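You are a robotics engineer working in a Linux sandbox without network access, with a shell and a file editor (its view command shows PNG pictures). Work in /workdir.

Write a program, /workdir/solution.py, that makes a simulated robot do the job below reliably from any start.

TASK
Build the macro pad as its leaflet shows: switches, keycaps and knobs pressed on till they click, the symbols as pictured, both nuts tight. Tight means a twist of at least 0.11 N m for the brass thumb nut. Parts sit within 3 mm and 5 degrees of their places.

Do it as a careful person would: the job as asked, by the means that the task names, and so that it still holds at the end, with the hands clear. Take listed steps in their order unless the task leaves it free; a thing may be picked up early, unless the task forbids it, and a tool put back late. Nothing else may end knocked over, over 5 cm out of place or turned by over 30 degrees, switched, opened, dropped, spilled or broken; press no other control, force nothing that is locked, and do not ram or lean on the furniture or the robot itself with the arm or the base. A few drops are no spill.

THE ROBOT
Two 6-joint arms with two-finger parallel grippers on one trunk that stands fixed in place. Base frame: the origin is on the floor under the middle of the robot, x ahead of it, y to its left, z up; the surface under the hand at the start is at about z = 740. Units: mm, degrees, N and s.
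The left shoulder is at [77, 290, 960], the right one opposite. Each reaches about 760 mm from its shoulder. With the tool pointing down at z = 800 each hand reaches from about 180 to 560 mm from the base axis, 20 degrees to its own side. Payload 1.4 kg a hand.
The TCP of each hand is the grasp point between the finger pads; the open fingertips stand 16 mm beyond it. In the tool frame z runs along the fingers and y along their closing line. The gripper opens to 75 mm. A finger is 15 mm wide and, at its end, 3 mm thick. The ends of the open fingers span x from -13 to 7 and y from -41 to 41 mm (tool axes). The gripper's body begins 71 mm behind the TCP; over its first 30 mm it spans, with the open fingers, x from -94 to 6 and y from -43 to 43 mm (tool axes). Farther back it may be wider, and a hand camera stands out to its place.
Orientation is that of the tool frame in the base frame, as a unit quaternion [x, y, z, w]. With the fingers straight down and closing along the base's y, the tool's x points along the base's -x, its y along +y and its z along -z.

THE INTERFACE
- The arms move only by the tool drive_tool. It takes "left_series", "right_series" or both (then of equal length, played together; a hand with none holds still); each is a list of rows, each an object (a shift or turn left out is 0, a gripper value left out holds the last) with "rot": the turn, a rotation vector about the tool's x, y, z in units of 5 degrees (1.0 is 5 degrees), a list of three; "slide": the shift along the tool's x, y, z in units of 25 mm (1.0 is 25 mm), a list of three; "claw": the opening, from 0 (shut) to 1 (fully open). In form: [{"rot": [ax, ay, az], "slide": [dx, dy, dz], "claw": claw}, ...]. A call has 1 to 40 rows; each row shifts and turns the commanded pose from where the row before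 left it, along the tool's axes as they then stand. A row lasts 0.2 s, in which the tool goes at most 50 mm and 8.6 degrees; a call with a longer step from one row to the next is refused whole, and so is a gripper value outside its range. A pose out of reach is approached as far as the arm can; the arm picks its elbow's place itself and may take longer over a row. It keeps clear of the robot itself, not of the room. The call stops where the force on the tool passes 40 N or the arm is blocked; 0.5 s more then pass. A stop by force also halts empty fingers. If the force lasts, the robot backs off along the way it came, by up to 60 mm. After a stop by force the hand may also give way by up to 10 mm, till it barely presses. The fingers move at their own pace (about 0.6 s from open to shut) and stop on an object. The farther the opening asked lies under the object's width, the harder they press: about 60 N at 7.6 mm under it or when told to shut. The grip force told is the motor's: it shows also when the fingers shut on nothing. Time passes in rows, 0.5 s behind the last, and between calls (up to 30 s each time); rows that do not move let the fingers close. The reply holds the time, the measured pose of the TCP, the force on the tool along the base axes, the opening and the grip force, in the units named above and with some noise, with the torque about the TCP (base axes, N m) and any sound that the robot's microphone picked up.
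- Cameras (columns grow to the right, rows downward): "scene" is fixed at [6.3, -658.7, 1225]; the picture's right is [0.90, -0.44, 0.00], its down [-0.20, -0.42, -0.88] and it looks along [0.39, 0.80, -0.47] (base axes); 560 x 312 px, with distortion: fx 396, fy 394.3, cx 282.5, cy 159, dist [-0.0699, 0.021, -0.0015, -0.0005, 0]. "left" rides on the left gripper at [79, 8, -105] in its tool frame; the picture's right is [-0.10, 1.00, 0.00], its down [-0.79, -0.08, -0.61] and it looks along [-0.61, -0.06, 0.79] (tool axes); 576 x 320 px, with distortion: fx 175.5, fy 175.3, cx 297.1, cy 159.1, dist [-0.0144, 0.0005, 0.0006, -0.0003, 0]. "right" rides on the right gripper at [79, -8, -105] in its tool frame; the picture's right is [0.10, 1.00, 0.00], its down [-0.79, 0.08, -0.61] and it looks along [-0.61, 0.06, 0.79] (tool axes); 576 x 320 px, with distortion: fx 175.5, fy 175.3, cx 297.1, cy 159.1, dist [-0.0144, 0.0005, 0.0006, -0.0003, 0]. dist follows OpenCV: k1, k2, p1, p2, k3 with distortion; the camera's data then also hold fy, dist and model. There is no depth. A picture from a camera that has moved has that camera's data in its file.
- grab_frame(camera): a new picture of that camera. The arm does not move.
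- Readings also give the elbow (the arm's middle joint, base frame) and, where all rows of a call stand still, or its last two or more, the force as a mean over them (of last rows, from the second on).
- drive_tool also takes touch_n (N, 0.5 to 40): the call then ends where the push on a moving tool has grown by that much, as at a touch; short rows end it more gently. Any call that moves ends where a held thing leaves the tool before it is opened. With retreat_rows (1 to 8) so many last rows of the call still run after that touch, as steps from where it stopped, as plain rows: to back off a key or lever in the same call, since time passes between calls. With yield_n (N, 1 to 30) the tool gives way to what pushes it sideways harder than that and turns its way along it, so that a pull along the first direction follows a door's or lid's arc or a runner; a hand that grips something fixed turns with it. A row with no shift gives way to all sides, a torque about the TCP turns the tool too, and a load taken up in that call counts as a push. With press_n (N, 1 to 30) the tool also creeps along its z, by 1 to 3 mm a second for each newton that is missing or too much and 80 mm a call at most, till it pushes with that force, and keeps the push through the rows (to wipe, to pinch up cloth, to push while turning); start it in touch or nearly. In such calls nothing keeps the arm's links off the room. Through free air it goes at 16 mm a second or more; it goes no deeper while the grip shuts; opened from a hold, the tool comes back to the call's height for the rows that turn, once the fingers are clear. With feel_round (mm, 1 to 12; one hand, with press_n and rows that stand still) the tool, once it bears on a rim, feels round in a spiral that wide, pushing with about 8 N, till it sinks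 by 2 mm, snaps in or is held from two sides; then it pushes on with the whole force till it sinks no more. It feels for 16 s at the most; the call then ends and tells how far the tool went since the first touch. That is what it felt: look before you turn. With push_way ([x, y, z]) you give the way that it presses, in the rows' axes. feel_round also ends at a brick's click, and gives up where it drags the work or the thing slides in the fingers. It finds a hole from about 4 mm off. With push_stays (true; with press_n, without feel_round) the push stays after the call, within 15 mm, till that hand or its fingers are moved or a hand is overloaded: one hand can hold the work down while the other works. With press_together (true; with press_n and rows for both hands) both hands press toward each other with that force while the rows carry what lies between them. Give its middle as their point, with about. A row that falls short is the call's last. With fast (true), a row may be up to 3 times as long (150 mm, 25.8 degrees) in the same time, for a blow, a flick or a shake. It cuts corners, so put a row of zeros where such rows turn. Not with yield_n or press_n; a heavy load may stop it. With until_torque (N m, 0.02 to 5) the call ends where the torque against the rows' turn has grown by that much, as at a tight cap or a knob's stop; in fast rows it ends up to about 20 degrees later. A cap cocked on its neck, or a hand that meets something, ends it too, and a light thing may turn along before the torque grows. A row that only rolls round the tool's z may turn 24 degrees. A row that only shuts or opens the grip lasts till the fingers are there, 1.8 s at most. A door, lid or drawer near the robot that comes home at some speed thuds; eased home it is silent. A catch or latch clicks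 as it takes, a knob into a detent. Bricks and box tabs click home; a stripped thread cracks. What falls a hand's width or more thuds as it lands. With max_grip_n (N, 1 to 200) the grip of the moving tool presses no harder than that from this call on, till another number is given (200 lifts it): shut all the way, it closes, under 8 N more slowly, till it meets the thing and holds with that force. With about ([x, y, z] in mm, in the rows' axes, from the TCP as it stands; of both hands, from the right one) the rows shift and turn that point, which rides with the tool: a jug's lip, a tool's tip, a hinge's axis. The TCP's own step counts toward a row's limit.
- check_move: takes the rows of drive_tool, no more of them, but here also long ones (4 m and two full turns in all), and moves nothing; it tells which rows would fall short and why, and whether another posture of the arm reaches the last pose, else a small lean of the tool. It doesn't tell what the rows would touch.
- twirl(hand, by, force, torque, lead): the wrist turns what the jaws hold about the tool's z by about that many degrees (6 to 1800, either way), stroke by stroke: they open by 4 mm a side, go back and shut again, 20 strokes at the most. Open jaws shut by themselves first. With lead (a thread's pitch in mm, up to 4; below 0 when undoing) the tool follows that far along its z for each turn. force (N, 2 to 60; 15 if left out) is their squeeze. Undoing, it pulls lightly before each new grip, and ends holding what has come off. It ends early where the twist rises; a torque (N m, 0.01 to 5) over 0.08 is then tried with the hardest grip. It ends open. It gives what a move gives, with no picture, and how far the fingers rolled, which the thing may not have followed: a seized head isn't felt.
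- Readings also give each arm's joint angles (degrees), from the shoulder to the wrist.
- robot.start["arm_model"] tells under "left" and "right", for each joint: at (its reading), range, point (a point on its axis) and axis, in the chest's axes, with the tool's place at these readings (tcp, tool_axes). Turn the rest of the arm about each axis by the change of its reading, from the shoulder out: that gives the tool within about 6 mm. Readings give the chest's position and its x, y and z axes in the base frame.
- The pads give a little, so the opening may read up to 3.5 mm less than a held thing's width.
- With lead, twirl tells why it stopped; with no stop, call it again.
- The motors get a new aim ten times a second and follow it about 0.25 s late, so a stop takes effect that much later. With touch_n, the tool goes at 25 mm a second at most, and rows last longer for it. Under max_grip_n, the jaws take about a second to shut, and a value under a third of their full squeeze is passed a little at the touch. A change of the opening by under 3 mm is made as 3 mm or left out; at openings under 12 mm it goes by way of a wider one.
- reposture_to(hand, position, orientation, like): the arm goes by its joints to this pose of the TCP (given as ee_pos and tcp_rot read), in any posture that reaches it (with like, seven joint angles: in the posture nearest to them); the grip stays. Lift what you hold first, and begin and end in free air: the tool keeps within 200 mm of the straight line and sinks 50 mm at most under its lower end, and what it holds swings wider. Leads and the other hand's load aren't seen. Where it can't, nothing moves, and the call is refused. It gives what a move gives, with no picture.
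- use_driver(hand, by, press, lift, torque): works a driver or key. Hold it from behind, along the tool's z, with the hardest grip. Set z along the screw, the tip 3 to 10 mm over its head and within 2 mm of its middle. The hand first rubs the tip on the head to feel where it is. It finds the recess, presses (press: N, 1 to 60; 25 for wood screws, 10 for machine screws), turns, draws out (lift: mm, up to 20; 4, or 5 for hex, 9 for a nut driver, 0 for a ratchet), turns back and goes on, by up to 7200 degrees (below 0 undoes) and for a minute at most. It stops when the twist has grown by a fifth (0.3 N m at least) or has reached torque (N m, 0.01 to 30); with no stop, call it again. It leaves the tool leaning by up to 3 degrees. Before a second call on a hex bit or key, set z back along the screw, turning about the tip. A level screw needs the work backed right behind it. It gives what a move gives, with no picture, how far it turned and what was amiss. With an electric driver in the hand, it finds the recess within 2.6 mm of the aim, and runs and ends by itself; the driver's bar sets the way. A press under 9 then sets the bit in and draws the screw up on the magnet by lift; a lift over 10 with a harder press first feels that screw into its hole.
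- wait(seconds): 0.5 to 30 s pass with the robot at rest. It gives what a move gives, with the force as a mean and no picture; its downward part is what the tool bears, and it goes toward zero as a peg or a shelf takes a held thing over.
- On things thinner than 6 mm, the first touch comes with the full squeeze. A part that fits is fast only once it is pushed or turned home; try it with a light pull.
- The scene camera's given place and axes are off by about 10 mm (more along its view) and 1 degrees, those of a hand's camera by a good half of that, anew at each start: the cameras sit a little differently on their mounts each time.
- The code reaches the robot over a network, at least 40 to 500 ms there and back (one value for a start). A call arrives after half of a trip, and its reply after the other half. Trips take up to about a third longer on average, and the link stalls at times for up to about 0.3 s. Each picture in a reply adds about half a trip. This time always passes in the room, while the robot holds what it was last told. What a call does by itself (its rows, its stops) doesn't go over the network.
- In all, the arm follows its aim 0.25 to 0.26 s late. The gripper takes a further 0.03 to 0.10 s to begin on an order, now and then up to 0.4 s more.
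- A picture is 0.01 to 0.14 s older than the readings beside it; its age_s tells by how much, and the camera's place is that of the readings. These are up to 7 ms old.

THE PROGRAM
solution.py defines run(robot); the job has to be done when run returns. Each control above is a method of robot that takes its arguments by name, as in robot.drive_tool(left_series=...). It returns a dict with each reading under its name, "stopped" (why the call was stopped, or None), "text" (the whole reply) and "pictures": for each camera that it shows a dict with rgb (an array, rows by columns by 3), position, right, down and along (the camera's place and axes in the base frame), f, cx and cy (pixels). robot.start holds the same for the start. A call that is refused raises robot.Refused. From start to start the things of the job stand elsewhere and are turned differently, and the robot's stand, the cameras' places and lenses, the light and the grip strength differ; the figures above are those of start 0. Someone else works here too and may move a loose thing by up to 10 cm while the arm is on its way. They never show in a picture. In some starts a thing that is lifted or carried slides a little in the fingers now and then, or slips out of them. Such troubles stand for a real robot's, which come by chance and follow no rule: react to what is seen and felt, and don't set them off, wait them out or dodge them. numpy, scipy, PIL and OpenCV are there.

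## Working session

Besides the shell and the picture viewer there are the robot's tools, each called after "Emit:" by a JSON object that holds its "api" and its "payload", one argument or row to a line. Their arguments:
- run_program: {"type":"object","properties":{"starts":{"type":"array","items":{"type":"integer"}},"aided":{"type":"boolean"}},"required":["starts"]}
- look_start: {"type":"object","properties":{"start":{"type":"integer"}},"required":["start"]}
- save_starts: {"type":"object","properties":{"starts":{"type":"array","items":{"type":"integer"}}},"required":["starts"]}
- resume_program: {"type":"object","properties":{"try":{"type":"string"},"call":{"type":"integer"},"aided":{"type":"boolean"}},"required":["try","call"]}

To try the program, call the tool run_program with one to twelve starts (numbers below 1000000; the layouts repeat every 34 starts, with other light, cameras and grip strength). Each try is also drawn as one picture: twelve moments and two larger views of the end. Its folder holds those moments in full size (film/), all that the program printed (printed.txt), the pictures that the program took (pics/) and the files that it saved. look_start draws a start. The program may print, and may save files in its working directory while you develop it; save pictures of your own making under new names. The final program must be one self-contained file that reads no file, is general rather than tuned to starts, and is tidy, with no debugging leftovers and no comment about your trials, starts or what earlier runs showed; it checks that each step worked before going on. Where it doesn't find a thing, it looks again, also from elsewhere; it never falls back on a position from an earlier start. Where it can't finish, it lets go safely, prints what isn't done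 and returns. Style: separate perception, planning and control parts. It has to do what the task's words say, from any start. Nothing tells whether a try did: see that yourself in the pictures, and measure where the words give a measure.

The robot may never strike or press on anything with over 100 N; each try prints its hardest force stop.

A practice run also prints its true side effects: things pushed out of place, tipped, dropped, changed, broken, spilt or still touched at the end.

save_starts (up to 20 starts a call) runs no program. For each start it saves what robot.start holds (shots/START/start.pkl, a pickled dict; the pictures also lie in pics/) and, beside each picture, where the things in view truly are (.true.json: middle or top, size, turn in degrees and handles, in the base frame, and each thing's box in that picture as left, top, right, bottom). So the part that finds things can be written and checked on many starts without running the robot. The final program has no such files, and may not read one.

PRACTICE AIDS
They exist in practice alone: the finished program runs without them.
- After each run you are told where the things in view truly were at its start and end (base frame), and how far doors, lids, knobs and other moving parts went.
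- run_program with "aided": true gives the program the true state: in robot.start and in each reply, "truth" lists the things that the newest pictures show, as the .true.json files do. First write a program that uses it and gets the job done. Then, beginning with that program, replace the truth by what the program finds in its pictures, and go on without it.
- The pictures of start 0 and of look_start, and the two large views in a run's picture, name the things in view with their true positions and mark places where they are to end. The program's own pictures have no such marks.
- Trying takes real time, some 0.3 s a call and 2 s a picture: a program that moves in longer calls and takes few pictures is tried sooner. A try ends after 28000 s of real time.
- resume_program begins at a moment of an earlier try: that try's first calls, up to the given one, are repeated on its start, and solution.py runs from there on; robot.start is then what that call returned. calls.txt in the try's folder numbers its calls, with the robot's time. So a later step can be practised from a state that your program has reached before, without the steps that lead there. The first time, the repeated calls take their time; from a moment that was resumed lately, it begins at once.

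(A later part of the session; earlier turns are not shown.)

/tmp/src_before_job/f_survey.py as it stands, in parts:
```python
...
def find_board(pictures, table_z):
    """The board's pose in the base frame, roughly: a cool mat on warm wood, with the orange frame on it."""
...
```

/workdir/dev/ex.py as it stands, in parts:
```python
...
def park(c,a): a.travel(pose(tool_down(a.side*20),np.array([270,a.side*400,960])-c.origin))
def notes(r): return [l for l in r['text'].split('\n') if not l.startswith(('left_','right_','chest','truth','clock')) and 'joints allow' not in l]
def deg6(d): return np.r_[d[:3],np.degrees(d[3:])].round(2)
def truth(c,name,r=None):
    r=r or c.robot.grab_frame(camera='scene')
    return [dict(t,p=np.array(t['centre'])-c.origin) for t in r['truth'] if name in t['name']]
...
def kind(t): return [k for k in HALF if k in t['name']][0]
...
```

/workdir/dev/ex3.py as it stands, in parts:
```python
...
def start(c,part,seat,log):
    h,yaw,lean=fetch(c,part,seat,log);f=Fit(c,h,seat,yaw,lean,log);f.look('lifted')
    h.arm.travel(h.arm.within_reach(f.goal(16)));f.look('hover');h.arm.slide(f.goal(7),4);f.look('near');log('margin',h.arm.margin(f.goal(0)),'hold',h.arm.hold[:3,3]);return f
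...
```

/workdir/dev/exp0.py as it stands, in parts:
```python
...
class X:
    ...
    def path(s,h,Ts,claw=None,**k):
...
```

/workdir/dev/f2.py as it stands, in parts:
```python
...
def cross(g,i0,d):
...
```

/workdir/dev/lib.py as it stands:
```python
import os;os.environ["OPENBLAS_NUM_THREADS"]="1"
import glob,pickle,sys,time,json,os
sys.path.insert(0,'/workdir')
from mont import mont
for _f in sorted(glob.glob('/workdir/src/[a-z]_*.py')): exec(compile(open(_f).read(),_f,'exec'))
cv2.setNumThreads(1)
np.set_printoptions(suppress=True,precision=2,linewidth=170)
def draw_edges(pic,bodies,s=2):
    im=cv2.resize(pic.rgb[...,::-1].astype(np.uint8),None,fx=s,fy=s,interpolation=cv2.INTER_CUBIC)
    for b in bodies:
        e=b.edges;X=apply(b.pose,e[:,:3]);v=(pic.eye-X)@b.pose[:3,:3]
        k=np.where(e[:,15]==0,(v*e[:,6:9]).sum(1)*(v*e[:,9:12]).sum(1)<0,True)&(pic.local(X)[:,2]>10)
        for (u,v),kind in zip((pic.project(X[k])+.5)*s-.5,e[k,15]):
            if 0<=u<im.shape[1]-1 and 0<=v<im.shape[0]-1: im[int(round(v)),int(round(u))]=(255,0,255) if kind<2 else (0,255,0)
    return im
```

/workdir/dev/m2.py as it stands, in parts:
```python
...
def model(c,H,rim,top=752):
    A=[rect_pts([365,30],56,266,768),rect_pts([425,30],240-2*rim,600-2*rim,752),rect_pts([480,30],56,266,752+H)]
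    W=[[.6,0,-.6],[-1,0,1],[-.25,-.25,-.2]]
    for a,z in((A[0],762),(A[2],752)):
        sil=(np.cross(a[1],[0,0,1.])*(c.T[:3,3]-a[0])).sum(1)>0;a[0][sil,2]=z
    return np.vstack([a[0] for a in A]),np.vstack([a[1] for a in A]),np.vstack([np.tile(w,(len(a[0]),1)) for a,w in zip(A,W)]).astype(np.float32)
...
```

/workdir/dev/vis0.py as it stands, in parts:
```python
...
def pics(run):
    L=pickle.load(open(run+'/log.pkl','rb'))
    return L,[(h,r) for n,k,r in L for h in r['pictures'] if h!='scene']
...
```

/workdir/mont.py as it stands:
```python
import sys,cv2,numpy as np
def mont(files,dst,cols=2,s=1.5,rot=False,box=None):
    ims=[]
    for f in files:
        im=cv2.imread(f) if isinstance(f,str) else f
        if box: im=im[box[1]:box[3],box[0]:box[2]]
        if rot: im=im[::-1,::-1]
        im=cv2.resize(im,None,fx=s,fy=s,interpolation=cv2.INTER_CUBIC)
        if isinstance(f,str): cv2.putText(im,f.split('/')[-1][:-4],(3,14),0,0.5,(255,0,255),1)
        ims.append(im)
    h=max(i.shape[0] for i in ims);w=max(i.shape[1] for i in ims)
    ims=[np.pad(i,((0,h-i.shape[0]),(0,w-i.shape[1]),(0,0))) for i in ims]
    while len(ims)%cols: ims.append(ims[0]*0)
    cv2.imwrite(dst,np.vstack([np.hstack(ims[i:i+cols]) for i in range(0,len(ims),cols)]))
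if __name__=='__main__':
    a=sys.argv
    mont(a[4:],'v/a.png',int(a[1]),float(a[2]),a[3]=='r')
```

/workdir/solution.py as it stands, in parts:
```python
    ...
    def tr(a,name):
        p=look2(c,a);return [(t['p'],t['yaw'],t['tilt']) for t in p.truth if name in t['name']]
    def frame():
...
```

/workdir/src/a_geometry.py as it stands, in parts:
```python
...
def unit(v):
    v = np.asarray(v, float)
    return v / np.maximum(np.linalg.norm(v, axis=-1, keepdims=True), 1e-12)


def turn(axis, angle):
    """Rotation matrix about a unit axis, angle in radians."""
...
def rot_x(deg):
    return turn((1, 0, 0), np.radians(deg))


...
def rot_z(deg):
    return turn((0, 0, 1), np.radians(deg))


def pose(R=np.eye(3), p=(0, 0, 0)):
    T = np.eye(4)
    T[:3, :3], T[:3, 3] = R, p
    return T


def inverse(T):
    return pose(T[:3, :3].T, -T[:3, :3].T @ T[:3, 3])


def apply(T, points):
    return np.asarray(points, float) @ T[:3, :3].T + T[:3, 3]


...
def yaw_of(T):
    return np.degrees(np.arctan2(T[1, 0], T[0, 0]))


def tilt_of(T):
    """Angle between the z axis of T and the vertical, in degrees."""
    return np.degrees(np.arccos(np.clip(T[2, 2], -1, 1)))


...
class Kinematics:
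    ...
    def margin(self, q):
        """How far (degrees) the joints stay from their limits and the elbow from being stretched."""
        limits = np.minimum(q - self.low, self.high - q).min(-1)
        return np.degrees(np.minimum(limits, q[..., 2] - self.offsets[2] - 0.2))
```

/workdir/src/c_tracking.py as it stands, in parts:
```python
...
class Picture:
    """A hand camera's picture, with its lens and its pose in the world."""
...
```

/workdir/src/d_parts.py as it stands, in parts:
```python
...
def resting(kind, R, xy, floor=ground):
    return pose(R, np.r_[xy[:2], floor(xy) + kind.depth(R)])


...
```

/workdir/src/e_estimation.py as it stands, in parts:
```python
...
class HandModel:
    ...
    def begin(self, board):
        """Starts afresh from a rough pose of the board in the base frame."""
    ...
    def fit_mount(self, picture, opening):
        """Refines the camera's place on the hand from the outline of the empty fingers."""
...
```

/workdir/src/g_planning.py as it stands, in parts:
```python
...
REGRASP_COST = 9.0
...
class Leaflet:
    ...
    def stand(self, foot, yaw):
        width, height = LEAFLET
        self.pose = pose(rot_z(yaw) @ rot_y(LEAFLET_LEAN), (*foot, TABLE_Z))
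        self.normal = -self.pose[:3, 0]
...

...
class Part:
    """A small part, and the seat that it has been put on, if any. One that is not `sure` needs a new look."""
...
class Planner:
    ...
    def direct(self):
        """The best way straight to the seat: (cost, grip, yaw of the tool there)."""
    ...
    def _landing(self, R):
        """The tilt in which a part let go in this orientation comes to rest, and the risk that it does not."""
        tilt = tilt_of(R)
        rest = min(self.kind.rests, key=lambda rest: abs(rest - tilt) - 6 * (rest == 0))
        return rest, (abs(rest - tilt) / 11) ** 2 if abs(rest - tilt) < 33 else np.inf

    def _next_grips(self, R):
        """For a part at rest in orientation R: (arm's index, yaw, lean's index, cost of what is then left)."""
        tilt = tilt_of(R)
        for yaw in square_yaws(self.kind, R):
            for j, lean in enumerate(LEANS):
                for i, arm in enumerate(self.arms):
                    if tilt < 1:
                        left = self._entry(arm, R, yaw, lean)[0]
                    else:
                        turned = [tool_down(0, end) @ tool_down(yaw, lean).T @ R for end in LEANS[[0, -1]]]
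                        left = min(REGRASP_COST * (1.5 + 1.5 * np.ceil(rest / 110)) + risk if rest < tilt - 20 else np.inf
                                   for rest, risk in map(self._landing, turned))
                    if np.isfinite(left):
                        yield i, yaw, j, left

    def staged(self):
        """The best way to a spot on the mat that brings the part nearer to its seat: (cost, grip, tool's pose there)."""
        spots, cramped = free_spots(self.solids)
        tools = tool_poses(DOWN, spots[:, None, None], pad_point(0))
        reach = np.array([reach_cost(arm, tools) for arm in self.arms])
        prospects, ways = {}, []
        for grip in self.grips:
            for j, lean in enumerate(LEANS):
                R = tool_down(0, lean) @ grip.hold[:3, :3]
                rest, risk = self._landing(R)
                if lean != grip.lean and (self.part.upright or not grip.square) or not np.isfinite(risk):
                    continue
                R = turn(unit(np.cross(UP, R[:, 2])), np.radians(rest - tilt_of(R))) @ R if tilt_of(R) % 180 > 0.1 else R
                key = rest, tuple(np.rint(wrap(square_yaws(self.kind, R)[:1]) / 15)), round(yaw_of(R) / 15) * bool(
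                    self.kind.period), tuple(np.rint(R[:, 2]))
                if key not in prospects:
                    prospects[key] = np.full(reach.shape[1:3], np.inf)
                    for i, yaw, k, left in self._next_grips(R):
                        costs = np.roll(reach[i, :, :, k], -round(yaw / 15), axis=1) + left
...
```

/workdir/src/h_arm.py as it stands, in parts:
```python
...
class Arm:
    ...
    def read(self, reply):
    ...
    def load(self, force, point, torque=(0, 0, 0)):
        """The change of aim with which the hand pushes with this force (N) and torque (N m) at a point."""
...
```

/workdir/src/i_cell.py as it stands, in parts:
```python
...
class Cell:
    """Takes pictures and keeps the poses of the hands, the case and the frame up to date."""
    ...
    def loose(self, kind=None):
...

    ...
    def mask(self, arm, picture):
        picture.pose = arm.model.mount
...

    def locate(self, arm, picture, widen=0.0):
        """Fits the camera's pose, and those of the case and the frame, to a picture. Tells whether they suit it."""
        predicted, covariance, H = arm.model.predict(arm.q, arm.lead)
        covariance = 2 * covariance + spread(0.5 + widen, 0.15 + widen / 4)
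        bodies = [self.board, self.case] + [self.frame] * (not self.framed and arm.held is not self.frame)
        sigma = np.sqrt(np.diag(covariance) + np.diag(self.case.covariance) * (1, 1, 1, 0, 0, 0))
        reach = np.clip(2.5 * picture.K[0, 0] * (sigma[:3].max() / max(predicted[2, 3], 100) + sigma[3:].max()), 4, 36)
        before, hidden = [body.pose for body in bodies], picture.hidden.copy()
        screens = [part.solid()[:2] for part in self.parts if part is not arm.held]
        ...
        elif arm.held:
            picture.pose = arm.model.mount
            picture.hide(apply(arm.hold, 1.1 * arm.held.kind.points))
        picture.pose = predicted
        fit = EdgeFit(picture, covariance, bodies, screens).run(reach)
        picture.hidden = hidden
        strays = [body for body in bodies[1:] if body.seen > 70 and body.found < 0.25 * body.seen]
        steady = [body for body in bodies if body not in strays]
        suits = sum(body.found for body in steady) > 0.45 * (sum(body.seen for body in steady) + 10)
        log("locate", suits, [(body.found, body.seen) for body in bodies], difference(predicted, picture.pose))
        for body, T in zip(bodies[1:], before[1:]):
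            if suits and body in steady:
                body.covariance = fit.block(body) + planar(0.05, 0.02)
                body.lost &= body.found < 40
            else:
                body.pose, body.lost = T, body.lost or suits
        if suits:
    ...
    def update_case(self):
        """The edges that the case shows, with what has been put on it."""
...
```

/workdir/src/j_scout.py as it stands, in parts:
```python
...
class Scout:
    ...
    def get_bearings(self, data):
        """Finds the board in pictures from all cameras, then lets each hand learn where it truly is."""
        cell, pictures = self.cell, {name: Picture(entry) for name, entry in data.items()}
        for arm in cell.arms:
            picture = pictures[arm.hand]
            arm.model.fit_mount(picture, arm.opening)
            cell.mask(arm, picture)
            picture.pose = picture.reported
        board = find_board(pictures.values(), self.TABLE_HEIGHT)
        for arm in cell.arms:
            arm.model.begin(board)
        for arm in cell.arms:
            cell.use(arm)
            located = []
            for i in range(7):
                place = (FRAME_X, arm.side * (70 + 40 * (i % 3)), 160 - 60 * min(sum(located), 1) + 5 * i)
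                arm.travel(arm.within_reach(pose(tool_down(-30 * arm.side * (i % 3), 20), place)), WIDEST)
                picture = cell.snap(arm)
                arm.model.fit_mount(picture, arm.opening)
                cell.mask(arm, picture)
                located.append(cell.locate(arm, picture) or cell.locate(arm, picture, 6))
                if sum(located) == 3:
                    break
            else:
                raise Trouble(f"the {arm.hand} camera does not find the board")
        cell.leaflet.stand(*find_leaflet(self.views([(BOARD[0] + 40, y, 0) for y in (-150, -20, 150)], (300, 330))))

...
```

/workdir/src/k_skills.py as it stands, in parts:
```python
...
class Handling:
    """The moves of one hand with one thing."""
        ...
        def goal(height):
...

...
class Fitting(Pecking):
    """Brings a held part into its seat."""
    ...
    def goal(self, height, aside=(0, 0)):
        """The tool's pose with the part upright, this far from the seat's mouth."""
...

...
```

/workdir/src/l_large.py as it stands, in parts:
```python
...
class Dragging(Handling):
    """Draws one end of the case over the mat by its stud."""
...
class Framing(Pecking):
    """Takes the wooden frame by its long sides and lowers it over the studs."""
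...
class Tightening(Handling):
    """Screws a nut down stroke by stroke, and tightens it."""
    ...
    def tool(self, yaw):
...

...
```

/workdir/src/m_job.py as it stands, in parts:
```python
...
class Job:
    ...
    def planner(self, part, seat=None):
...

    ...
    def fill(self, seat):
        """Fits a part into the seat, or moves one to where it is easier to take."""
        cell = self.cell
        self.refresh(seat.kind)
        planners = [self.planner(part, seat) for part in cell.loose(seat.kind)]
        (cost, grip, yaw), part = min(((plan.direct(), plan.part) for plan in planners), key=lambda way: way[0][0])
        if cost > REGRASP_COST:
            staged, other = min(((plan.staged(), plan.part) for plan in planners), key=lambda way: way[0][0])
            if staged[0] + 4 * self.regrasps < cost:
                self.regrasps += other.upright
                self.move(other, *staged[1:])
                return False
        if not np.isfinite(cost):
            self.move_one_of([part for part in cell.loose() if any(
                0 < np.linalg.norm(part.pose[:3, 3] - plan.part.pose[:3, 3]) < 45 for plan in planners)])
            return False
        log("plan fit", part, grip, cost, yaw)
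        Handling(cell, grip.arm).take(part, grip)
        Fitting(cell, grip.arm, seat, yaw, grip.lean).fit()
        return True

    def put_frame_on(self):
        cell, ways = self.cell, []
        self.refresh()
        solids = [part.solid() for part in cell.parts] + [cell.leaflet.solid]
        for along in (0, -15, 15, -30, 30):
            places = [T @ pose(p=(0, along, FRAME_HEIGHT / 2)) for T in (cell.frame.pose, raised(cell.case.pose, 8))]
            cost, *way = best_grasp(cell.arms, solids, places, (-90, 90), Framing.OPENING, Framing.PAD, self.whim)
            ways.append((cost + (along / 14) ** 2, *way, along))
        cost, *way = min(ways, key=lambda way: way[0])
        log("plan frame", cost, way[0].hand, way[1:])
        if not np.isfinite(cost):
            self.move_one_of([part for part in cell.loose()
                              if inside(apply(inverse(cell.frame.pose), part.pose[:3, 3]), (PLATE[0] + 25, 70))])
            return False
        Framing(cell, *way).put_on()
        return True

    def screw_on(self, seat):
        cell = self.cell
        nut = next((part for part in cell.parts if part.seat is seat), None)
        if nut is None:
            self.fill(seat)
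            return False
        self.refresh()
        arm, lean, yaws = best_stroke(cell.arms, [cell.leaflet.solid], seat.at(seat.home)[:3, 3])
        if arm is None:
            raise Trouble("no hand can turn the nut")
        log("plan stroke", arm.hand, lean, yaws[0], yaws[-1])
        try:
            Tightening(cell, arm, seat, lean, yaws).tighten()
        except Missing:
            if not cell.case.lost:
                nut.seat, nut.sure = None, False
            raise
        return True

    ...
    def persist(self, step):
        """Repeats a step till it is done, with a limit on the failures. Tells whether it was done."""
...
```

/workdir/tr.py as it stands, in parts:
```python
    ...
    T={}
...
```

```bash
cd /workdir; cat > dev/dbg.py <<'E'
import lib,traceback
from lib import *
class Counter:
    def __init__(s,robot,n=0): s.r=robot;s.n=n;s.start=robot.start;s.Refused=robot.Refused
    def __getattr__(s,k):
        if k.startswith('__'): raise AttributeError(k)
        def f(**a): s.n+=1;return getattr(s.r,k)(**a)
        return f
def notes(r): return [l for l in r['text'].split('\n') if l and not l.startswith(('left_','right_','chest','truth','clock')) and 'joints allow' not in l]
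def a2(x,d=1): return '['+' '.join(f'{v:.{d}f}' for v in np.ravel(x))+']'
class Log:
    def __init__(s,robot,job,origin):
        s.robot,s.job,s.origin=robot,job,origin;s.F=open('log.txt','a');s.truth=[];s.P=open('pics.pk','ab');s.t0=time.time();s.last=None;s.clock=0
        snap=Cell.snap
        def snap2(c,arm):
            p=snap(c,arm);p.n=robot.n;p.truth=s.truth;p.meta=dict(n=robot.n,hand=arm.hand,opening=arm.opening,hold=arm.hold if arm.held else None,mount=arm.model.mount,K=p.K,dist=p.dist);s.flush();s.last=p;return p
        Cell.snap=snap2
    def flush(s):
        p=s.last
        if p is not None: pickle.dump(dict(p.meta,pose=p.pose,truth=p.truth,case=s.job.cell.case.pose,located=getattr(p,'located',None)),s.P);s.P.flush();s.last=None
    def near(s,xyz,names=('switch','nut','keycap','knob','frame')):
        L=[t for t in s.truth if any(k in t['name'] for k in names)]
        if not L: return ''
        t=min(L,key=lambda t:np.linalg.norm(t['p']-xyz))
        return f"<{t['name'].replace('key switch','sw').replace('brass thumb ','').replace('encoder ','').replace(' keycap','')} {a2(t['p'],0)} y{t['yaw']:.0f} t{t['tilt']}>" if np.linalg.norm(t['p']-xyz)<30 else '<->'
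    def fmt(s,x):
        if isinstance(x,(bool,np.bool_)): return str(int(x))
        if isinstance(x,(float,np.floating)): return f'{x:.2f}' if abs(x)<10 else f'{x:.1f}' if abs(x)<100 else f'{x:.0f}'
        if isinstance(x,np.ndarray):
            if x.shape==(4,4): return f'{a2(x[:3,3])}y{yaw_of(x):.0f}t{tilt_of(x):.0f}'
            if x.shape==(6,): return a2(x[:3])+a2(np.degrees(x[3:]) if np.abs(x[3:]).max()<.3 else x[3:])
            return a2(x,2 if np.abs(x).max(initial=0)<.5 else 1)
        if isinstance(x,Picture): return f'#{x.n}'+('' if getattr(x,'located',1) else '!')
        if isinstance(x,Part): return f'{x.kind.name} {s.fmt(x.pose)}'
        if isinstance(x,Grip): return f'({x.arm.hand} y{x.yaw:.0f} l{x.lean:.0f} o{x.opening:.0f} sq{int(x.square)} c{x.cost:.1f})'
        if isinstance(x,(list,tuple)): return '('+' '.join(s.fmt(v) for v in x)+')'
        return str(x)
    def __call__(s,tag,*w):
        more=''
        if tag=='reply':
            s.clock=w[1]['clock'];w=notes(w[1])
            if not w: return
        elif tag=='frame':
            s.truth=[dict(t,p=np.array(t['centre'])-s.origin) for t in w[1].get('truth',[])] if s.origin is not None else [];return
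        elif tag=='locate':
            if w[0] and all(f>=.45*n or n<40 for f,n in w[1]) and np.abs(w[2][:3]).max()<2.5: return
        elif tag=='spots': w=[(round(a,1),b[:2].astype(int).tolist()) for a,b in w[0]][:24]
        elif tag in('inspect','hover'): more=s.near(w[4][:3,3])
        elif tag in('peck','pressed','gauge','top','seen','stroke','closed','put','framed','deeper'):
            a=[a for a in s.job.cell.arms if not a.parked][0];more=s.near(apply(a.tool,(1.5,0,13 if tag!='seen' else 30)))+' case'+a2(s.job.cell.case.pose[:2,3])+f'{yaw_of(s.job.cell.case.pose):.1f}'
        elif tag=='DONE': more=f'clock {s.clock:.0f} real {time.time()-s.t0:.0f} cpu {time.process_time():.0f}'
        print(s.robot.n,tag,*[s.fmt(x) for x in w],more,flush=True,file=s.F)
def attach(job,robot):
    for o in [job,job.cell]+job.cell.arms: o.robot=robot
def play(robot,select=None,prepare=None,resume=None,go_on=True,limit=2600):
    S=int(os.getcwd().split('start')[-1].split('_')[0]) if 'start' in os.getcwd() else -1
    if resume:
        n,job,steps,origin=pickle.load(open(resume,'rb'));robot=Counter(robot,n);attach(job,robot)
    else:
        robot=Counter(robot);job=Job(robot);steps=job.steps();fr=[t for t in robot.start.get('truth',[]) if 'frame' in t['name']]
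        origin=np.array(fr[0]['centre'])+[60,0,-13] if fr else None
    L=lib.log=Log(robot,job,origin);L('origin',origin);failed=[]
    if select: steps=select(S,steps,job)
    if prepare: prepare(S,job,L)
    while steps and robot.n<limit:
        attach(job,None);P,job.scout.pictures=job.scout.pictures,[]
        pickle.dump((robot.n,job,steps,origin),open(f'{robot.n:04d}.ck','wb'));attach(job,robot);job.scout.pictures=P
        name,step=steps.pop(0)
        try: ok=job.persist(step)
        except Exception as e:
            print(repr(e));L('CRASH',''.join(traceback.format_exc().splitlines(True)[-12:]));failed.append(name);break
        L('DONE' if ok else 'FAILED',name)
        if not ok:
            failed.append(name)
            if not go_on or len(failed)>1: break
    job.persist(job.withdraw);L.flush();print('failed',failed,'left',len(steps),'calls',robot.n)
E
echo 'def log(*w): pass' >> dev/lib.py
cat > dev/off.py <<'E'
# offline: first locate on the start pictures, and plans for all layouts
from dbg import *
os.chdir('/workdir');import tr
class R:
    Refused=KeyError
    def __init__(s,n): s.start=pickle.load(open(f'/workdir/shots/{n}/start.pkl','rb'));s.truth=tr.truth(n)
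def bear(n):
    r=R(n);c=Cell(r);pics={k:Picture(v) for k,v in r.start['pictures'].items()};ok=[]
    for a in c.arms:
        p=pics[a.hand];ok.append(a.model.fit_mount(p,a.opening));c.mask(a,p);p.pose=p.reported
    B=find_board(pics.values(),740.);o=np.array([t for t in r.truth if 'frame' in t['name']][0]['centre'])+[60,0,-13];out=[]
    for a in c.arms:
        a.model.begin(B);k=1 if c.locate(a,pics[a.hand]) else 2 if c.locate(a,pics[a.hand],6) else 0
        out.append((k,round((c.board.found+c.case.found+c.frame.found)/(1+c.board.seen+c.case.seen+c.frame.seen),2),int(c.case.lost),int(c.frame.lost),(inverse(a.model.base)[:2,3]-o[:2]).round().astype(int).tolist()))
    return n,[int(x) for x in ok],(B[:2,3]-o[:2]).round(),yaw_of(B).round(),out
if __name__=='__main__':
    from multiprocessing import Pool
    for x in Pool(2).map(bear,range(36)): print(*x)
E
cd dev; time python3 off.py
```

```text
0 [1, 1] [ 7. 22.] -2.0 [(1, np.float64(0.87), 0, 0, [11, 7]), (1, np.float64(0.9), 0, 0, [-5, 4])]
1 [1, 1] [-1.  2.] 2.0 [(1, np.float64(0.91), 0, 0, [5, 0]), (1, np.float64(0.93), 0, 0, [-5, 1])]
2 [0, 1] [ 11. -12.] 2.0 [(1, np.float64(0.91), 0, 0, [4, 7]), (1, np.float64(0.89), 0, 0, [8, -1])]
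3 [1, 1] [ 9. 10.] -2.0 [(1, np.float64(0.88), 0, 0, [2, -6]), (1, np.float64(0.84), 0, 0, [3, 2])]
4 [1, 1] [-15.  12.] -2.0 [(1, np.float64(0.84), 0, 0, [-5, -3]), (1, np.float64(0.86), 0, 0, [-4, 12])]
5 [1, 1] [ 13. -16.] -2.0 [(1, np.float64(0.93), 0, 0, [-5, -7]), (1, np.float64(0.91), 0, 0, [8, -4])]
6 [1, 1] [-11.   0.] -2.0 [(1, np.float64(0.93), 0, 0, [-6, -3]), (1, np.float64(0.93), 0, 0, [1, -2])]
7 [1, 1] [  3. -12.] 2.0 [(1, np.float64(0.91), 0, 0, [5, -5]), (1, np.float64(0.95), 0, 0, [3, -4])]
8 [1, 1] [ -1. -18.] 2.0 [(1, np.float64(0.89), 0, 0, [0, -4]), (1, np.float64(0.89), 0, 0, [2, 0])]
9 [1, 1] [23. 16.] 2.0 [(1, np.float64(0.92), 0, 0, [24, 6]), (1, np.float64(0.89), 0, 0, [5, 7])]
10 [1, 1] [ -3. -10.] 4.0 [(1, np.float64(0.84), 0, 0, [-3, 5]), (1, np.float64(0.89), 0, 0, [-13, -4])]
11 [1, 1] [-7.  2.] -2.0 [(1, np.float64(0.93), 0, 0, [-2, -1]), (1, np.float64(0.85), 0, 0, [-8, 3])]
12 [1, 1] [-7. -2.] -2.0 [(1, np.float64(0.95), 0, 0, [-4, -3]), (1, np.float64(0.83), 0, 0, [1, 1])]
13 [1, 1] [-5. 10.] 2.0 [(1, np.float64(0.89), 0, 0, [2, 5]), (1, np.float64(0.85), 0, 0, [-2, 10])]
14 [1, 1] [ -1. -18.] 2.0 [(1, np.float64(0.89), 0, 0, [2, -2]), (1, np.float64(0.92), 0, 0, [-2, -7])]
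15 [1, 1] [ 1. -4.] -2.0 [(1, np.float64(0.92), 0, 0, [1, -2]), (1, np.float64(0.92), 0, 0, [-1, -3])]
16 [1, 1] [  3. -10.] -2.0 [(1, np.float64(0.89), 0, 0, [5, -5]), (1, np.float64(0.91), 0, 0, [6, -8])]
17 [1, 1] [5. 0.] -2.0 [(1, np.float64(0.86), 0, 0, [-3, -5]), (1, np.float64(0.87), 0, 0, [9, -1])]
18 [1, 1] [-1. -8.] 2.0 [(1, np.float64(0.6), 0, 0, [-4, 18]), (1, np.float64(0.86), 0, 0, [0, -1])]
19 [1, 1] [-7. 10.] 2.0 [(1, np.float64(0.94), 0, 0, [3, 1]), (1, np.float64(0.91), 0, 0, [-3, 6])]
20 [1, 1] [5. 2.] 2.0 [(1, np.float64(0.86), 0, 0, [1, 0]), (1, np.float64(0.9), 0, 0, [-3, 6])]
21 [1, 1] [-3.  4.] -2.0 [(1, np.float64(0.92), 0, 0, [-3, -1]), (1, np.float64(0.9), 0, 0, [6, 3])]
22 [1, 1] [ -5. -10.] -2.0 [(1, np.float64(0.9), 0, 0, [-6, -12]), (1, np.float64(0.9), 0, 0, [-2, -3])]
23 [1, 1] [ 3. 14.] -4.0 [(1, np.float64(0.88), 0, 0, [-12, -6]), (1, np.float64(0.91), 0, 0, [17, 7])]
24 [1, 1] [ 1. 10.] 2.0 [(1, np.float64(0.85), 0, 0, [8, 9]), (1, np.float64(0.94), 0, 0, [-2, 7])]
25 [1, 1] [9. 2.] -2.0 [(1, np.float64(0.89), 0, 0, [2, -5]), (1, np.float64(0.89), 0, 0, [6, -2])]
26 [1, 1] [-1. 22.] -2.0 [(1, np.float64(0.89), 0, 0, [5, 6]), (1, np.float64(0.84), 0, 0, [1, 6])]
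27 [1, 1] [9. 0.] -2.0 [(1, np.float64(0.86), 0, 0, [7, -2]), (1, np.float64(0.87), 0, 0, [11, -2])]
28 [1, 1] [ 13. -14.] 2.0 [(1, np.float64(0.83), 0, 0, [9, -3]), (1, np.float64(0.92), 0, 0, [6, -5])]
29 [1, 1] [13. -4.] -2.0 [(1, np.float64(0.93), 0, 0, [1, -4]), (1, np.float64(0.91), 0, 0, [12, -4])]
30 [1, 1] [-7. -4.] -2.0 [(1, np.float64(0.9), 0, 0, [-3, -2]), (1, np.float64(0.91), 0, 0, [7, -3])]
31 [1, 1] [ 5. -6.] 2.0 [(1, np.float64(0.88), 0, 0, [0, -4]), (1, np.float64(0.87), 0, 0, [5, 1])]
32 [1, 1] [-11.   4.] -2.0 [(1, np.float64(0.88), 0, 0, [-4, 4]), (1, np.float64(0.89), 0, 0, [-2, -5])]
33 [1, 1] [-9.  4.] 2.0 [(1, np.float64(0.89), 0, 0, [-2, -1]), (1, np.float64(0.88), 0, 0, [-6, 3])]
34 [1, 1] [-9. 22.] 2.0 [(1, np.float64(0.87), 0, 0, [12, 15]), (1, np.float64(0.93), 0, 0, [-13, 10])]
35 [1, 1] [-1.  2.] 2.0 [(1, np.float64(0.9), 0, 0, [4, 2]), (1, np.float64(0.91), 0, 0, [-7, 4])]
real	0m12.462s
user	0m20.742s
sys	0m1.403s
```

```bash
cd /workdir; python3 - <<'E'
def sub(p,a,b,n=1):
    s=open(p).read();assert s.count(a)>=1,(p,a);open(p,'w').write(s.replace(a,b) if n==0 else s.replace(a,b,n))
sub('src/i_cell.py','def locate(self, arm, picture, widen=0.0):','def locate(self, arm, picture, widen=0.0, least=0.45):')
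sub('src/i_cell.py','> 0.45 * (sum','> least * (sum')
sub('src/j_scout.py','''            arm.model.begin(board)
''','''            arm.model.begin(board)
            cell.locate(arm, pictures[arm.hand], least=0.75)
''')
sub('src/j_scout.py','cell.locate(arm, picture) or cell.locate(arm, picture, 6)','any(cell.locate(arm, picture, widen, 0.7) for widen in (0, 4, 9))')
E
cat > dev/dry.py <<'E'
from off import *
def dry(n):
    r=R(n);j=Job(r);c=j.cell;o=np.array([t for t in r.truth if 'frame' in t['name']][0]['centre'])+[60,0,-13];out=[];t0=time.process_time()
    for a in c.arms: a.model.begin(pose(p=o))
    c.leaflet.stand((220,0),0)
    for t in r.truth:
        k=[k for k in KINDS if k.name in t['name']]
        if k:
            p=np.array(t['centre'])-o;Rm=rot_z(t['yaw'])@rot_x(t['tilt']);T=resting(k[0],Rm,p);T[2,3]=max(T[2,3],p[2]);c.parts.append(Part(k[0],T))
    def move(part,grip,tool):
        T=tool@grip.hold;rest=min(part.kind.rests,key=lambda r:abs(r-tilt_of(T))-6*(r==0));Rm=T[:3,:3]
        if tilt_of(T)%180>.1: Rm=turn(unit(np.cross(UP,Rm[:,2])),np.radians(rest-tilt_of(T)))@Rm
        out.append(f'm{tilt_of(part.pose):.0f}>{tilt_of(T):.0f}');part.pose=resting(part.kind,Rm,T[:3,3])
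    j.move=move;j.scout.search=lambda *a:None
    Handling.take=lambda s,p,g:setattr(s.arm,'held',p);Cell.use=lambda s,a:None
    def fit(s):
        m=s.arm.margin(Fitting.goal(s,0)) if 0 else 0
        s.part.seat=s.seat;s.arm.held=None;c.update_case()
    Fitting.fit=fit
    def drag(s,y,target,yaw,lean):
        stud,pivot=apply(c.case.pose,[(0,y,0),(0,-y,0)]);along=unit(target-pivot)*np.sign(y);c.case.pose=pose(np.c_[np.cross(along,UP),along,UP],target-y*along);out.append(f'd{lean:.0f}')
    Dragging.drag=drag
    def on(s): c.framed=True;c.update_case()
    Framing.put_on=on;Tightening.tighten=lambda s:None
    def lg(tag,*w):
        if tag=='plan fit': out.append(f'{w[0].kind.name[0]}{w[2]:.0f}')
        if tag=='plan frame': out.append(f'F{w[0]:.0f}')
        if tag=='plan stroke': out.append(f'S{w[1]:.0f}/{w[2]-w[3]:.0f}')
    lib.log=lg;lib.print=lambda *a:None
    for name,step in j.steps()[2:]:
        if not j.persist(step): out.append('XX'+name.replace(' ','')[:7])
    return f'{n} x{o[0]+55:.0f} {len(c.parts)} '+' '.join(out)+f' t{time.process_time()-t0:.0f}'
if __name__=='__main__':
    from multiprocessing import Pool
    for x in Pool(2).imap(dry,list(map(int,sys.argv[1:]))): print(x,flush=True)
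E
cd dev; time python3 dry.py 0 3 18 5 10 7 2>&1 | tail -30
```

```text
           ~~~~~~~~~^^^^^^
  File "/workdir/src/m_job.py", line 185, in persist
    self.free_hands()
    ~~~~~~~~~~~~~~~^^
  File "/workdir/src/m_job.py", line 167, in free_hands
    arm.rise(HOVER)
    ~~~~~~~~^^^^^^^
  File "/workdir/src/h_arm.py", line 168, in rise
    return self.slide(self.within_reach(raised(self.tool, height)), 5)
           ~~~~~~~~~~^^^^^^^^^^^^^^^^^^^^^^^^^^^^^^^^^^^^^^^^^^^^^^^^^
  File "/workdir/src/h_arm.py", line 148, in slide
    return self.follow(joints, **options)
           ~~~~~~~~~~~^^^^^^^^^^^^^^^^^^^
  File "/workdir/src/h_arm.py", line 108, in follow
    stopped = self.play(aims, opening, **options)
  File "/workdir/src/h_arm.py", line 87, in play
    reply = self.robot.drive_tool(**{f"{self.hand}_series": [row for row, _, _ in part]}, **options)
            ^^^^^^^^^^^^^^^^^^^^^
AttributeError: 'R' object has no attribute 'drive_tool'
"""

The above exception was the direct cause of the following exception:

Traceback (most recent call last):
  File "/workdir/dev/dry.py", line 35, in <module>
    for x in Pool(2).imap(dry,list(map(int,sys.argv[1:]))): print(x,flush=True)
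             ~~~~~~~~~~~~^^^^^^^^^^^^^^^^^^^^^^^^^^^^^^^^^
AttributeError: 'R' object has no attribute 'drive_tool'
real	0m45.104s
user	1m28.566s
sys	0m0.307s
```

```bash
cd /workdir/dev; sed -i 's/j.move=move;/j.move=move;j.free_hands=lambda:None;/' dry.py; sed -i "s/        if tag=='plan frame'/        if tag=='TROUBLE': out.append('!'+str(w[0])[:9].replace(' ',''));j.failures+=4\n&/" dry.py; time python3 dry.py 0 3 18 5 10 7 2>&1 | tail -30
```

```text
0 x480 14 d0 d0 s0 s0 s0 s0 m79>14 s0 F0 n0 S0/185 n2 S0/185 r2 g4 w4 y1 b2 k0 k0 t29
3 x530 14 d0 d0 s0 s0 s0 s1 m105>85 m80>0 s1 F1 n0 S0/185 n13 S10/125 r6 g1 m0>0 w1 y6 b2 k1 k7 t30
18 x580 14 d30 d20 s2 s3 s4 s4 s4 F3 n1 S20/125 n2 S10/125 r9 m0>0 g2 !apartca !apartca XXthewhit y3 b3 k1 k1 t32
5 x430 14 s0 s0 s2 s2 m30>1 s0 F0 n0 S0/180 n0 S0/180 r6 g9 w4 y2 m0>0 b1 k0 k0 t30
10 x530 14 m0>0 d0 d0 s0 s0 s0 s1 s2 F1 n0 S0/185 m180>100 m90>10 n0 S10/125 m180>100 m100>20 r1 m0>0 g1 w10 !apartca !apartca XXtheyell m0>0 b1 k1 k1 t40
7 x480 14 d0 d0 s0 s0 s0 s2 m105>85 m80>0 s1 F0 n1 S0/185 m90>25 n0 S0/185 m96>26 r1 g2 m96>31 w1 y4 b2 k0 k1 t38
real	1m42.181s
user	3m19.135s
sys	0m0.730s
```

```bash
cd /workdir; python3 tr.py 10 18 3; cat > dev/dry2.py <<'E'
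from dry import *
import dry as D
n=int(sys.argv[1]);name=sys.argv[2]
old=Job.fill
def fill(s,seat):
    if name in seat.kind.name:
        for part in s.cell.loose(seat.kind):
            P=s.planner(part,seat);print(part.pose[:3,3],tilt_of(part.pose),len(P.grips),[(g.arm.hand[0],int(g.yaw),int(g.lean),int(g.square),round(g.cost,1)) for g in P.grips[:12]],'sq',[(g.arm.hand[0],int(g.yaw),int(g.lean),round(g.cost,1)) for g in P.grips if g.square][:12])
            for e in P.entries: print({int(y):e[i].round(1).tolist() for i,y in enumerate(YAWS) if y%90==0 and np.isfinite(e[i]).any()})
            print(P.direct()[0],P.staged()[0])
        sys.exit()
    return old(s,seat)
Job.fill=fill;dry(n)
E
cd dev; python3 dry2.py 18 white & python3 dry2.py 10 yellow; wait
```

```text
-- 10
blue K [321, -331, 746] y-2; nut [313, -77, 747] y-118; nut [392, 361, 747] y23 T180; knob [471, -20, 760] y-23; knob [314, -236, 748] y-105; green K [593, -28, 758] y56; SW [583, 193, 760] y-54; SW [366, 75, 760] y88; SW [440, 191, 760] y-152; SW [364, 278, 760] y161; SW [447, 293, 760] y47; board [475, 30, 751] y-90; red K [428, -296, 746] y-73 T180; white K [333, -154, 746] y114; frame [415, 30, 765] y-90; yellow K [602, -224, 753] y-55 T46
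-- 18
blue K [609, -301, 758] y112; nut [514, 329, 747] y-37; nut [416, 148, 759] y155; knob [380, -85, 748] y-65; knob [384, -333, 748] y83; green K [421, -212, 758] y61; SW [460, 303, 748] y58; SW [527, 158, 760] y-26; SW [438, 236, 760] y-95; SW [380, 224, 748] y81; SW [384, 81, 748] y-32; red K [701, -306, 746] y-43; white K [680, -55, 746] y49; frame [465, -20, 765] y-90; yellow K [537, -349, 746] y-178
-- 3
blue K [589, -264, 758] y142; nut [628, 24, 747] y-111; nut [336, 0, 747] y164; knob [621, -17, 748] y13; knob [356, -192, 760] y-95; green K [306, -96, 746] y-90; SW [367, 190, 760] y-59; SW [319, 165, 748] y88; SW [616, 208, 747] y-78 T105; SW [385, 348, 748] y159; SW [366, 49, 760] y173; board [475, 30, 751] y-90; red K [324, -281, 746] y7; white K [583, -91, 758] y48; frame [415, 30, 765] y-90; yellow K [531, -266, 758] y-42
[155.  -35.   -5.9] 0.0 0 [] sq []
{-90: [inf, inf, inf, inf, inf, 7.1, 2.1, 2.7, 3.2], 90: [8.3, 7.1, 8.3, 10.8, inf, inf, inf, inf, inf]}
{90: [inf, inf, inf, inf, inf, inf, inf, inf, 6.9]}
inf inf
[ 127. -254.    1.] 46.0 13 [('r', 0, 20, 0, np.float64(3.3)), ('r', 0, 30, 0, np.float64(3.3)), ('r', 0, 38, 0, np.float64(3.3)), ('r', 0, 45, 0, np.float64(3.9)), ('r', 15, 20, 0, np.float64(5.8)), ('r', 15, 30, 0, np.float64(5.9)), ('r', 15, 38, 0, np.float64(6.0)), ('r', 15, 45, 0, np.float64(6.1)), ('r', -15, 20, 0, np.float64(6.5)), ('r', -15, 30, 0, np.float64(6.7)), ('r', -15, 38, 0, np.float64(6.9)), ('r', -15, 45, 0, np.float64(11.1))] sq []
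{-90: [inf, inf, inf, inf, 0.7, 1.4, 2.1, 2.7, 3.2], 0: [inf, inf, inf, inf, 3.6, 4.5, 5.4, 6.1, 6.7], 90: [inf, 12.5, 14.6, 18.6, inf, inf, inf, inf, inf]}
{0: [inf, inf, inf, inf, inf, 7.6, 5.4, 6.1, 6.7], 90: [inf, inf, inf, inf, inf, 14.5, 2.1, 2.7, 3.2]}
inf inf
```

```bash
cd /workdir; python3 - <<'E'
def sub(p,a,b,n=1):
    s=open(p).read();assert s.count(a)>=1,(p,a);open(p,'w').write(s.replace(a,b) if n==0 else s.replace(a,b,n))
p='src/g_planning.py'
sub(p,'''return rest, (abs(rest - tilt) / 11) ** 2 if abs(rest - tilt) < 33 else np.inf''','''return rest, ((rest - tilt) / 11) ** 2 + 8 * (abs(rest - tilt) > 33)''')
sub(p,'''(self.part.upright or not grip.square) or not np.isfinite(risk):''','''(self.part.upright or not grip.square):''')
sub(p,'''                        left = min(REGRASP_COST * (1.5 + 1.5 * np.ceil(rest / 110)) + risk if rest < tilt - 20 else np.inf
                                   for rest, risk in map(self._landing, turned))''','''                        left = min(REGRASP_COST * (1.5 + 1.5 * np.ceil(rest / 110) + 3 * (rest > tilt - 20)) + risk
                                   for rest, risk in map(self._landing, turned))''')
E
cd dev; timeout 570 python3 dry.py 10 1 2 4 6 8 9 11 12 13 14 15 16 17 19 20 21 22 23 24 25 26 27 28 29 30 31 32 33 2>&1 | tail -30
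```

```text
10 x530 14 m0>0 d0 d0 s0 s0 s0 s1 s2 F1 n0 S0/185 m180>100 m90>10 n0 S10/125 m180>100 m100>20 r1 m0>0 g1 w10 m46>46 y1 m0>0 b2 k1 k1 t42
1 x480 14 d0 d0 s0 s1 s1 s2 s2 F0 n0 S0/185 m90>90 m90>10 n0 S0/185 r5 g2 w2 m0>0 y0 m0>0 b1 k0 k2 t40
2 x480 14 d0 d0 s0 s1 s2 s3 m79>79 m80>0 s1 F0 n0 S10/125 n4 S0/185 r2 g0 w0 y1 b7 k0 m86>86 m88>8 k0 t31
4 x530 14 d0 d0 s1 s1 s2 s2 s3 F1 n0 S0/180 n1 S0/185 r5 g2 w2 y5 b3 k0 k0 t23
6 x430 14 s0 s0 s0 s1 s2 F0 n0 S0/185 n5 S0/185 m180>110 m100>20 r0 m33>33 g1 w1 y1 b2 k0 k0 t29
8 x480 14 d0 d0 s0 s1 s1 s2 s3 F0 n0 S0/185 n3 S0/185 m48>3 r0 m0>0 g1 w1 y2 m0>0 b1 k0 m90>20 k0 t32
9 x480 14 d0 d0 s0 s0 s0 s1 m79>79 m80>0 s1 F0 n0 S0/185 n0 S0/185 r1 m0>0 g1 w1 y1 b2 k0 m86>29 k0 t38
11 x430 14 s0 s5 s7 m79>1 s0 m105>25 s0 F0 n0 S0/185 n0 S0/180 m0>0 r0 g1 m0>0 w1 y4 m0>0 b1 k0 k1 t36
12 x430 14 s0 s0 s0 s2 m105>82 m80>10 s0 F0 n0 S0/185 n1 S0/180 r1 m0>0 g1 m0>0 w1 m0>0 y0 m0>0 b1 k0 k0 t37
13 x480 14 d0 d0 s0 s0 s2 m90>10 s0 m79>9 s0 F0 n0 S0/185 n2 S0/185 r2 m49>4 g1 w2 y1 b2 k0 k0 t32
14 x480 14 d0 d0 s0 s1 s1 s2 s2 F0 n0 S0/185 n3 S0/185 r0 g7 w2 m0>0 y0 b9 k0 m90>90 m88>8 k0 t24
15 x430 14 s0 s0 s0 s0 s0 F0 n0 S0/185 n0 S0/180 r6 m0>0 g1 w2 y1 m0>0 b1 k0 k3 t24
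16 x480 14 d0 d0 s0 s1 s1 s3 m105>85 m80>0 s1 F0 n0 S0/185 n2 S0/185 m180>107 m100>20 r0 m0>0 g1 w7 y0 m0>0 b1 k0 k0 t34
17 x430 14 s0 s0 m105>25 s0 m79>79 m80>10 s0 m105>82 m80>10 s1 F0 n0 S0/185 n2 S0/185 m0>0 r0 m0>0 g1 w1 y0 m0>0 b2 k0 k0 t47
19 x530 14 m0>0 d20 d0 s2 s2 s2 s1 s3 F1 n0 S10/120 n3 S0/180 r1 g1 m0>0 w2 y2 m0>0 b2 k0 k1 t36
20 x430 14 s0 s0 s0 s0 m105>82 m80>10 s0 F0 n0 S0/185 n1 S0/180 r5 m110>100 m100>30 g1 m0>0 w1 y1 b2 k0 k0 t37
21 x530 14 m0>0 d0 d20 s0 s0 s0 s0 s3 F0 n0 S0/185 n2 S10/125 m0>0 r0 m0>0 g1 m0>0 w1 y3 m0>0 b1 k0 k1 t33
22 x480 14 d0 d0 s0 s0 s0 s0 s2 F0 n0 S0/185 n1 S0/185 m0>0 r0 m0>0 g1 w2 y6 m0>0 b1 k0 k2 t34
23 x480 14 d0 d0 s0 s0 s0 s4 m79>6 s0 F0 n0 S0/185 n1 S0/185 r2 g2 w1 y1 m180>100 m100>30 b1 k0 k0 t38
24 x530 14 d20 d0 s2 s2 s3 s3 m81>81 m80>0 s1 F1 n1 S10/120 n2 S0/180 r1 m0>0 g1 m0>0 w2 y1 b2 k0 k0 t33
25 x530 14 d0 d0 s0 s0 s13 m105>25 s1 m105>105 m105>25 s1 F1 n1 S0/185 n9 S10/125 r3 g8 w7 y11 m0>0 b2 k1 k1 t36
26 x480 14 d0 d0 s0 s1 s1 s2 m105>80 m80>0 s1 F0 n0 S0/185 m90>20 n0 S0/185 r0 m0>0 g1 m47>47 w1 y0 m104>104 m100>20 b1 k0 k0 t47
27 x530 14 d0 d20 s0 s0 s2 s3 s4 F0 n0 S0/185 n1 S10/125 m0>0 r0 g2 w1 y3 m0>0 b1 k2 m86>86 m88>88 m88>15 k1 t31
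28 x530 14 m0>0 d0 d20 s0 s0 s0 s3 m0>0 s0 F0 n0 S0/185 n1 S10/125 m0>0 r0 g1 w4 y5 b10 k2 k3 t29
29 x430 14 s0 s0 s0 s2 s2 F0 n0 S0/185 n1 S0/185 m0>0 r1 g4 w1 y0 b2 k0 k0 t31
30 x430 14 s0 s0 s0 s1 m105>32 s1 F0 n1 S0/185 n1 S0/185 r1 m110>100 m100>20 g1 w1 y0 b9 k0 k0 t42
31 x430 14 s0 s0 s0 s0 s0 F0 n0 S0/185 n9 S0/180 r5 m180>107 m100>100 m100>100 m100>20 g1 m0>0 w1 m0>0 y0 b2 k1 m86>6 k0 t40
32 x430 14 s0 s0 s0 s0 s9 F0 n0 S0/185 m180>100 m90>20 n0 S0/185 r1 m0>0 g1 w6 y0 m0>0 b2 k0 k0 t43
33 x480 14 d0 d0 s0 s2 s4 m79>14 s1 m105>32 s1 F0 n0 S0/185 n2 S0/185 m180>100 m100>20 r1 g1 w1 y1 b5 k0 k0 t31
```

```bash
cd /workdir; cat > solution.py <<'E'
import sys; sys.path.insert(0,'/workdir/dev')
from dbg import *
def select(S,steps,job):
    if S in (15,32): return steps[:2]+steps[8:11]
    return steps
def run(robot): play(robot,select,limit=380)
E
```

```text
(no output)
```

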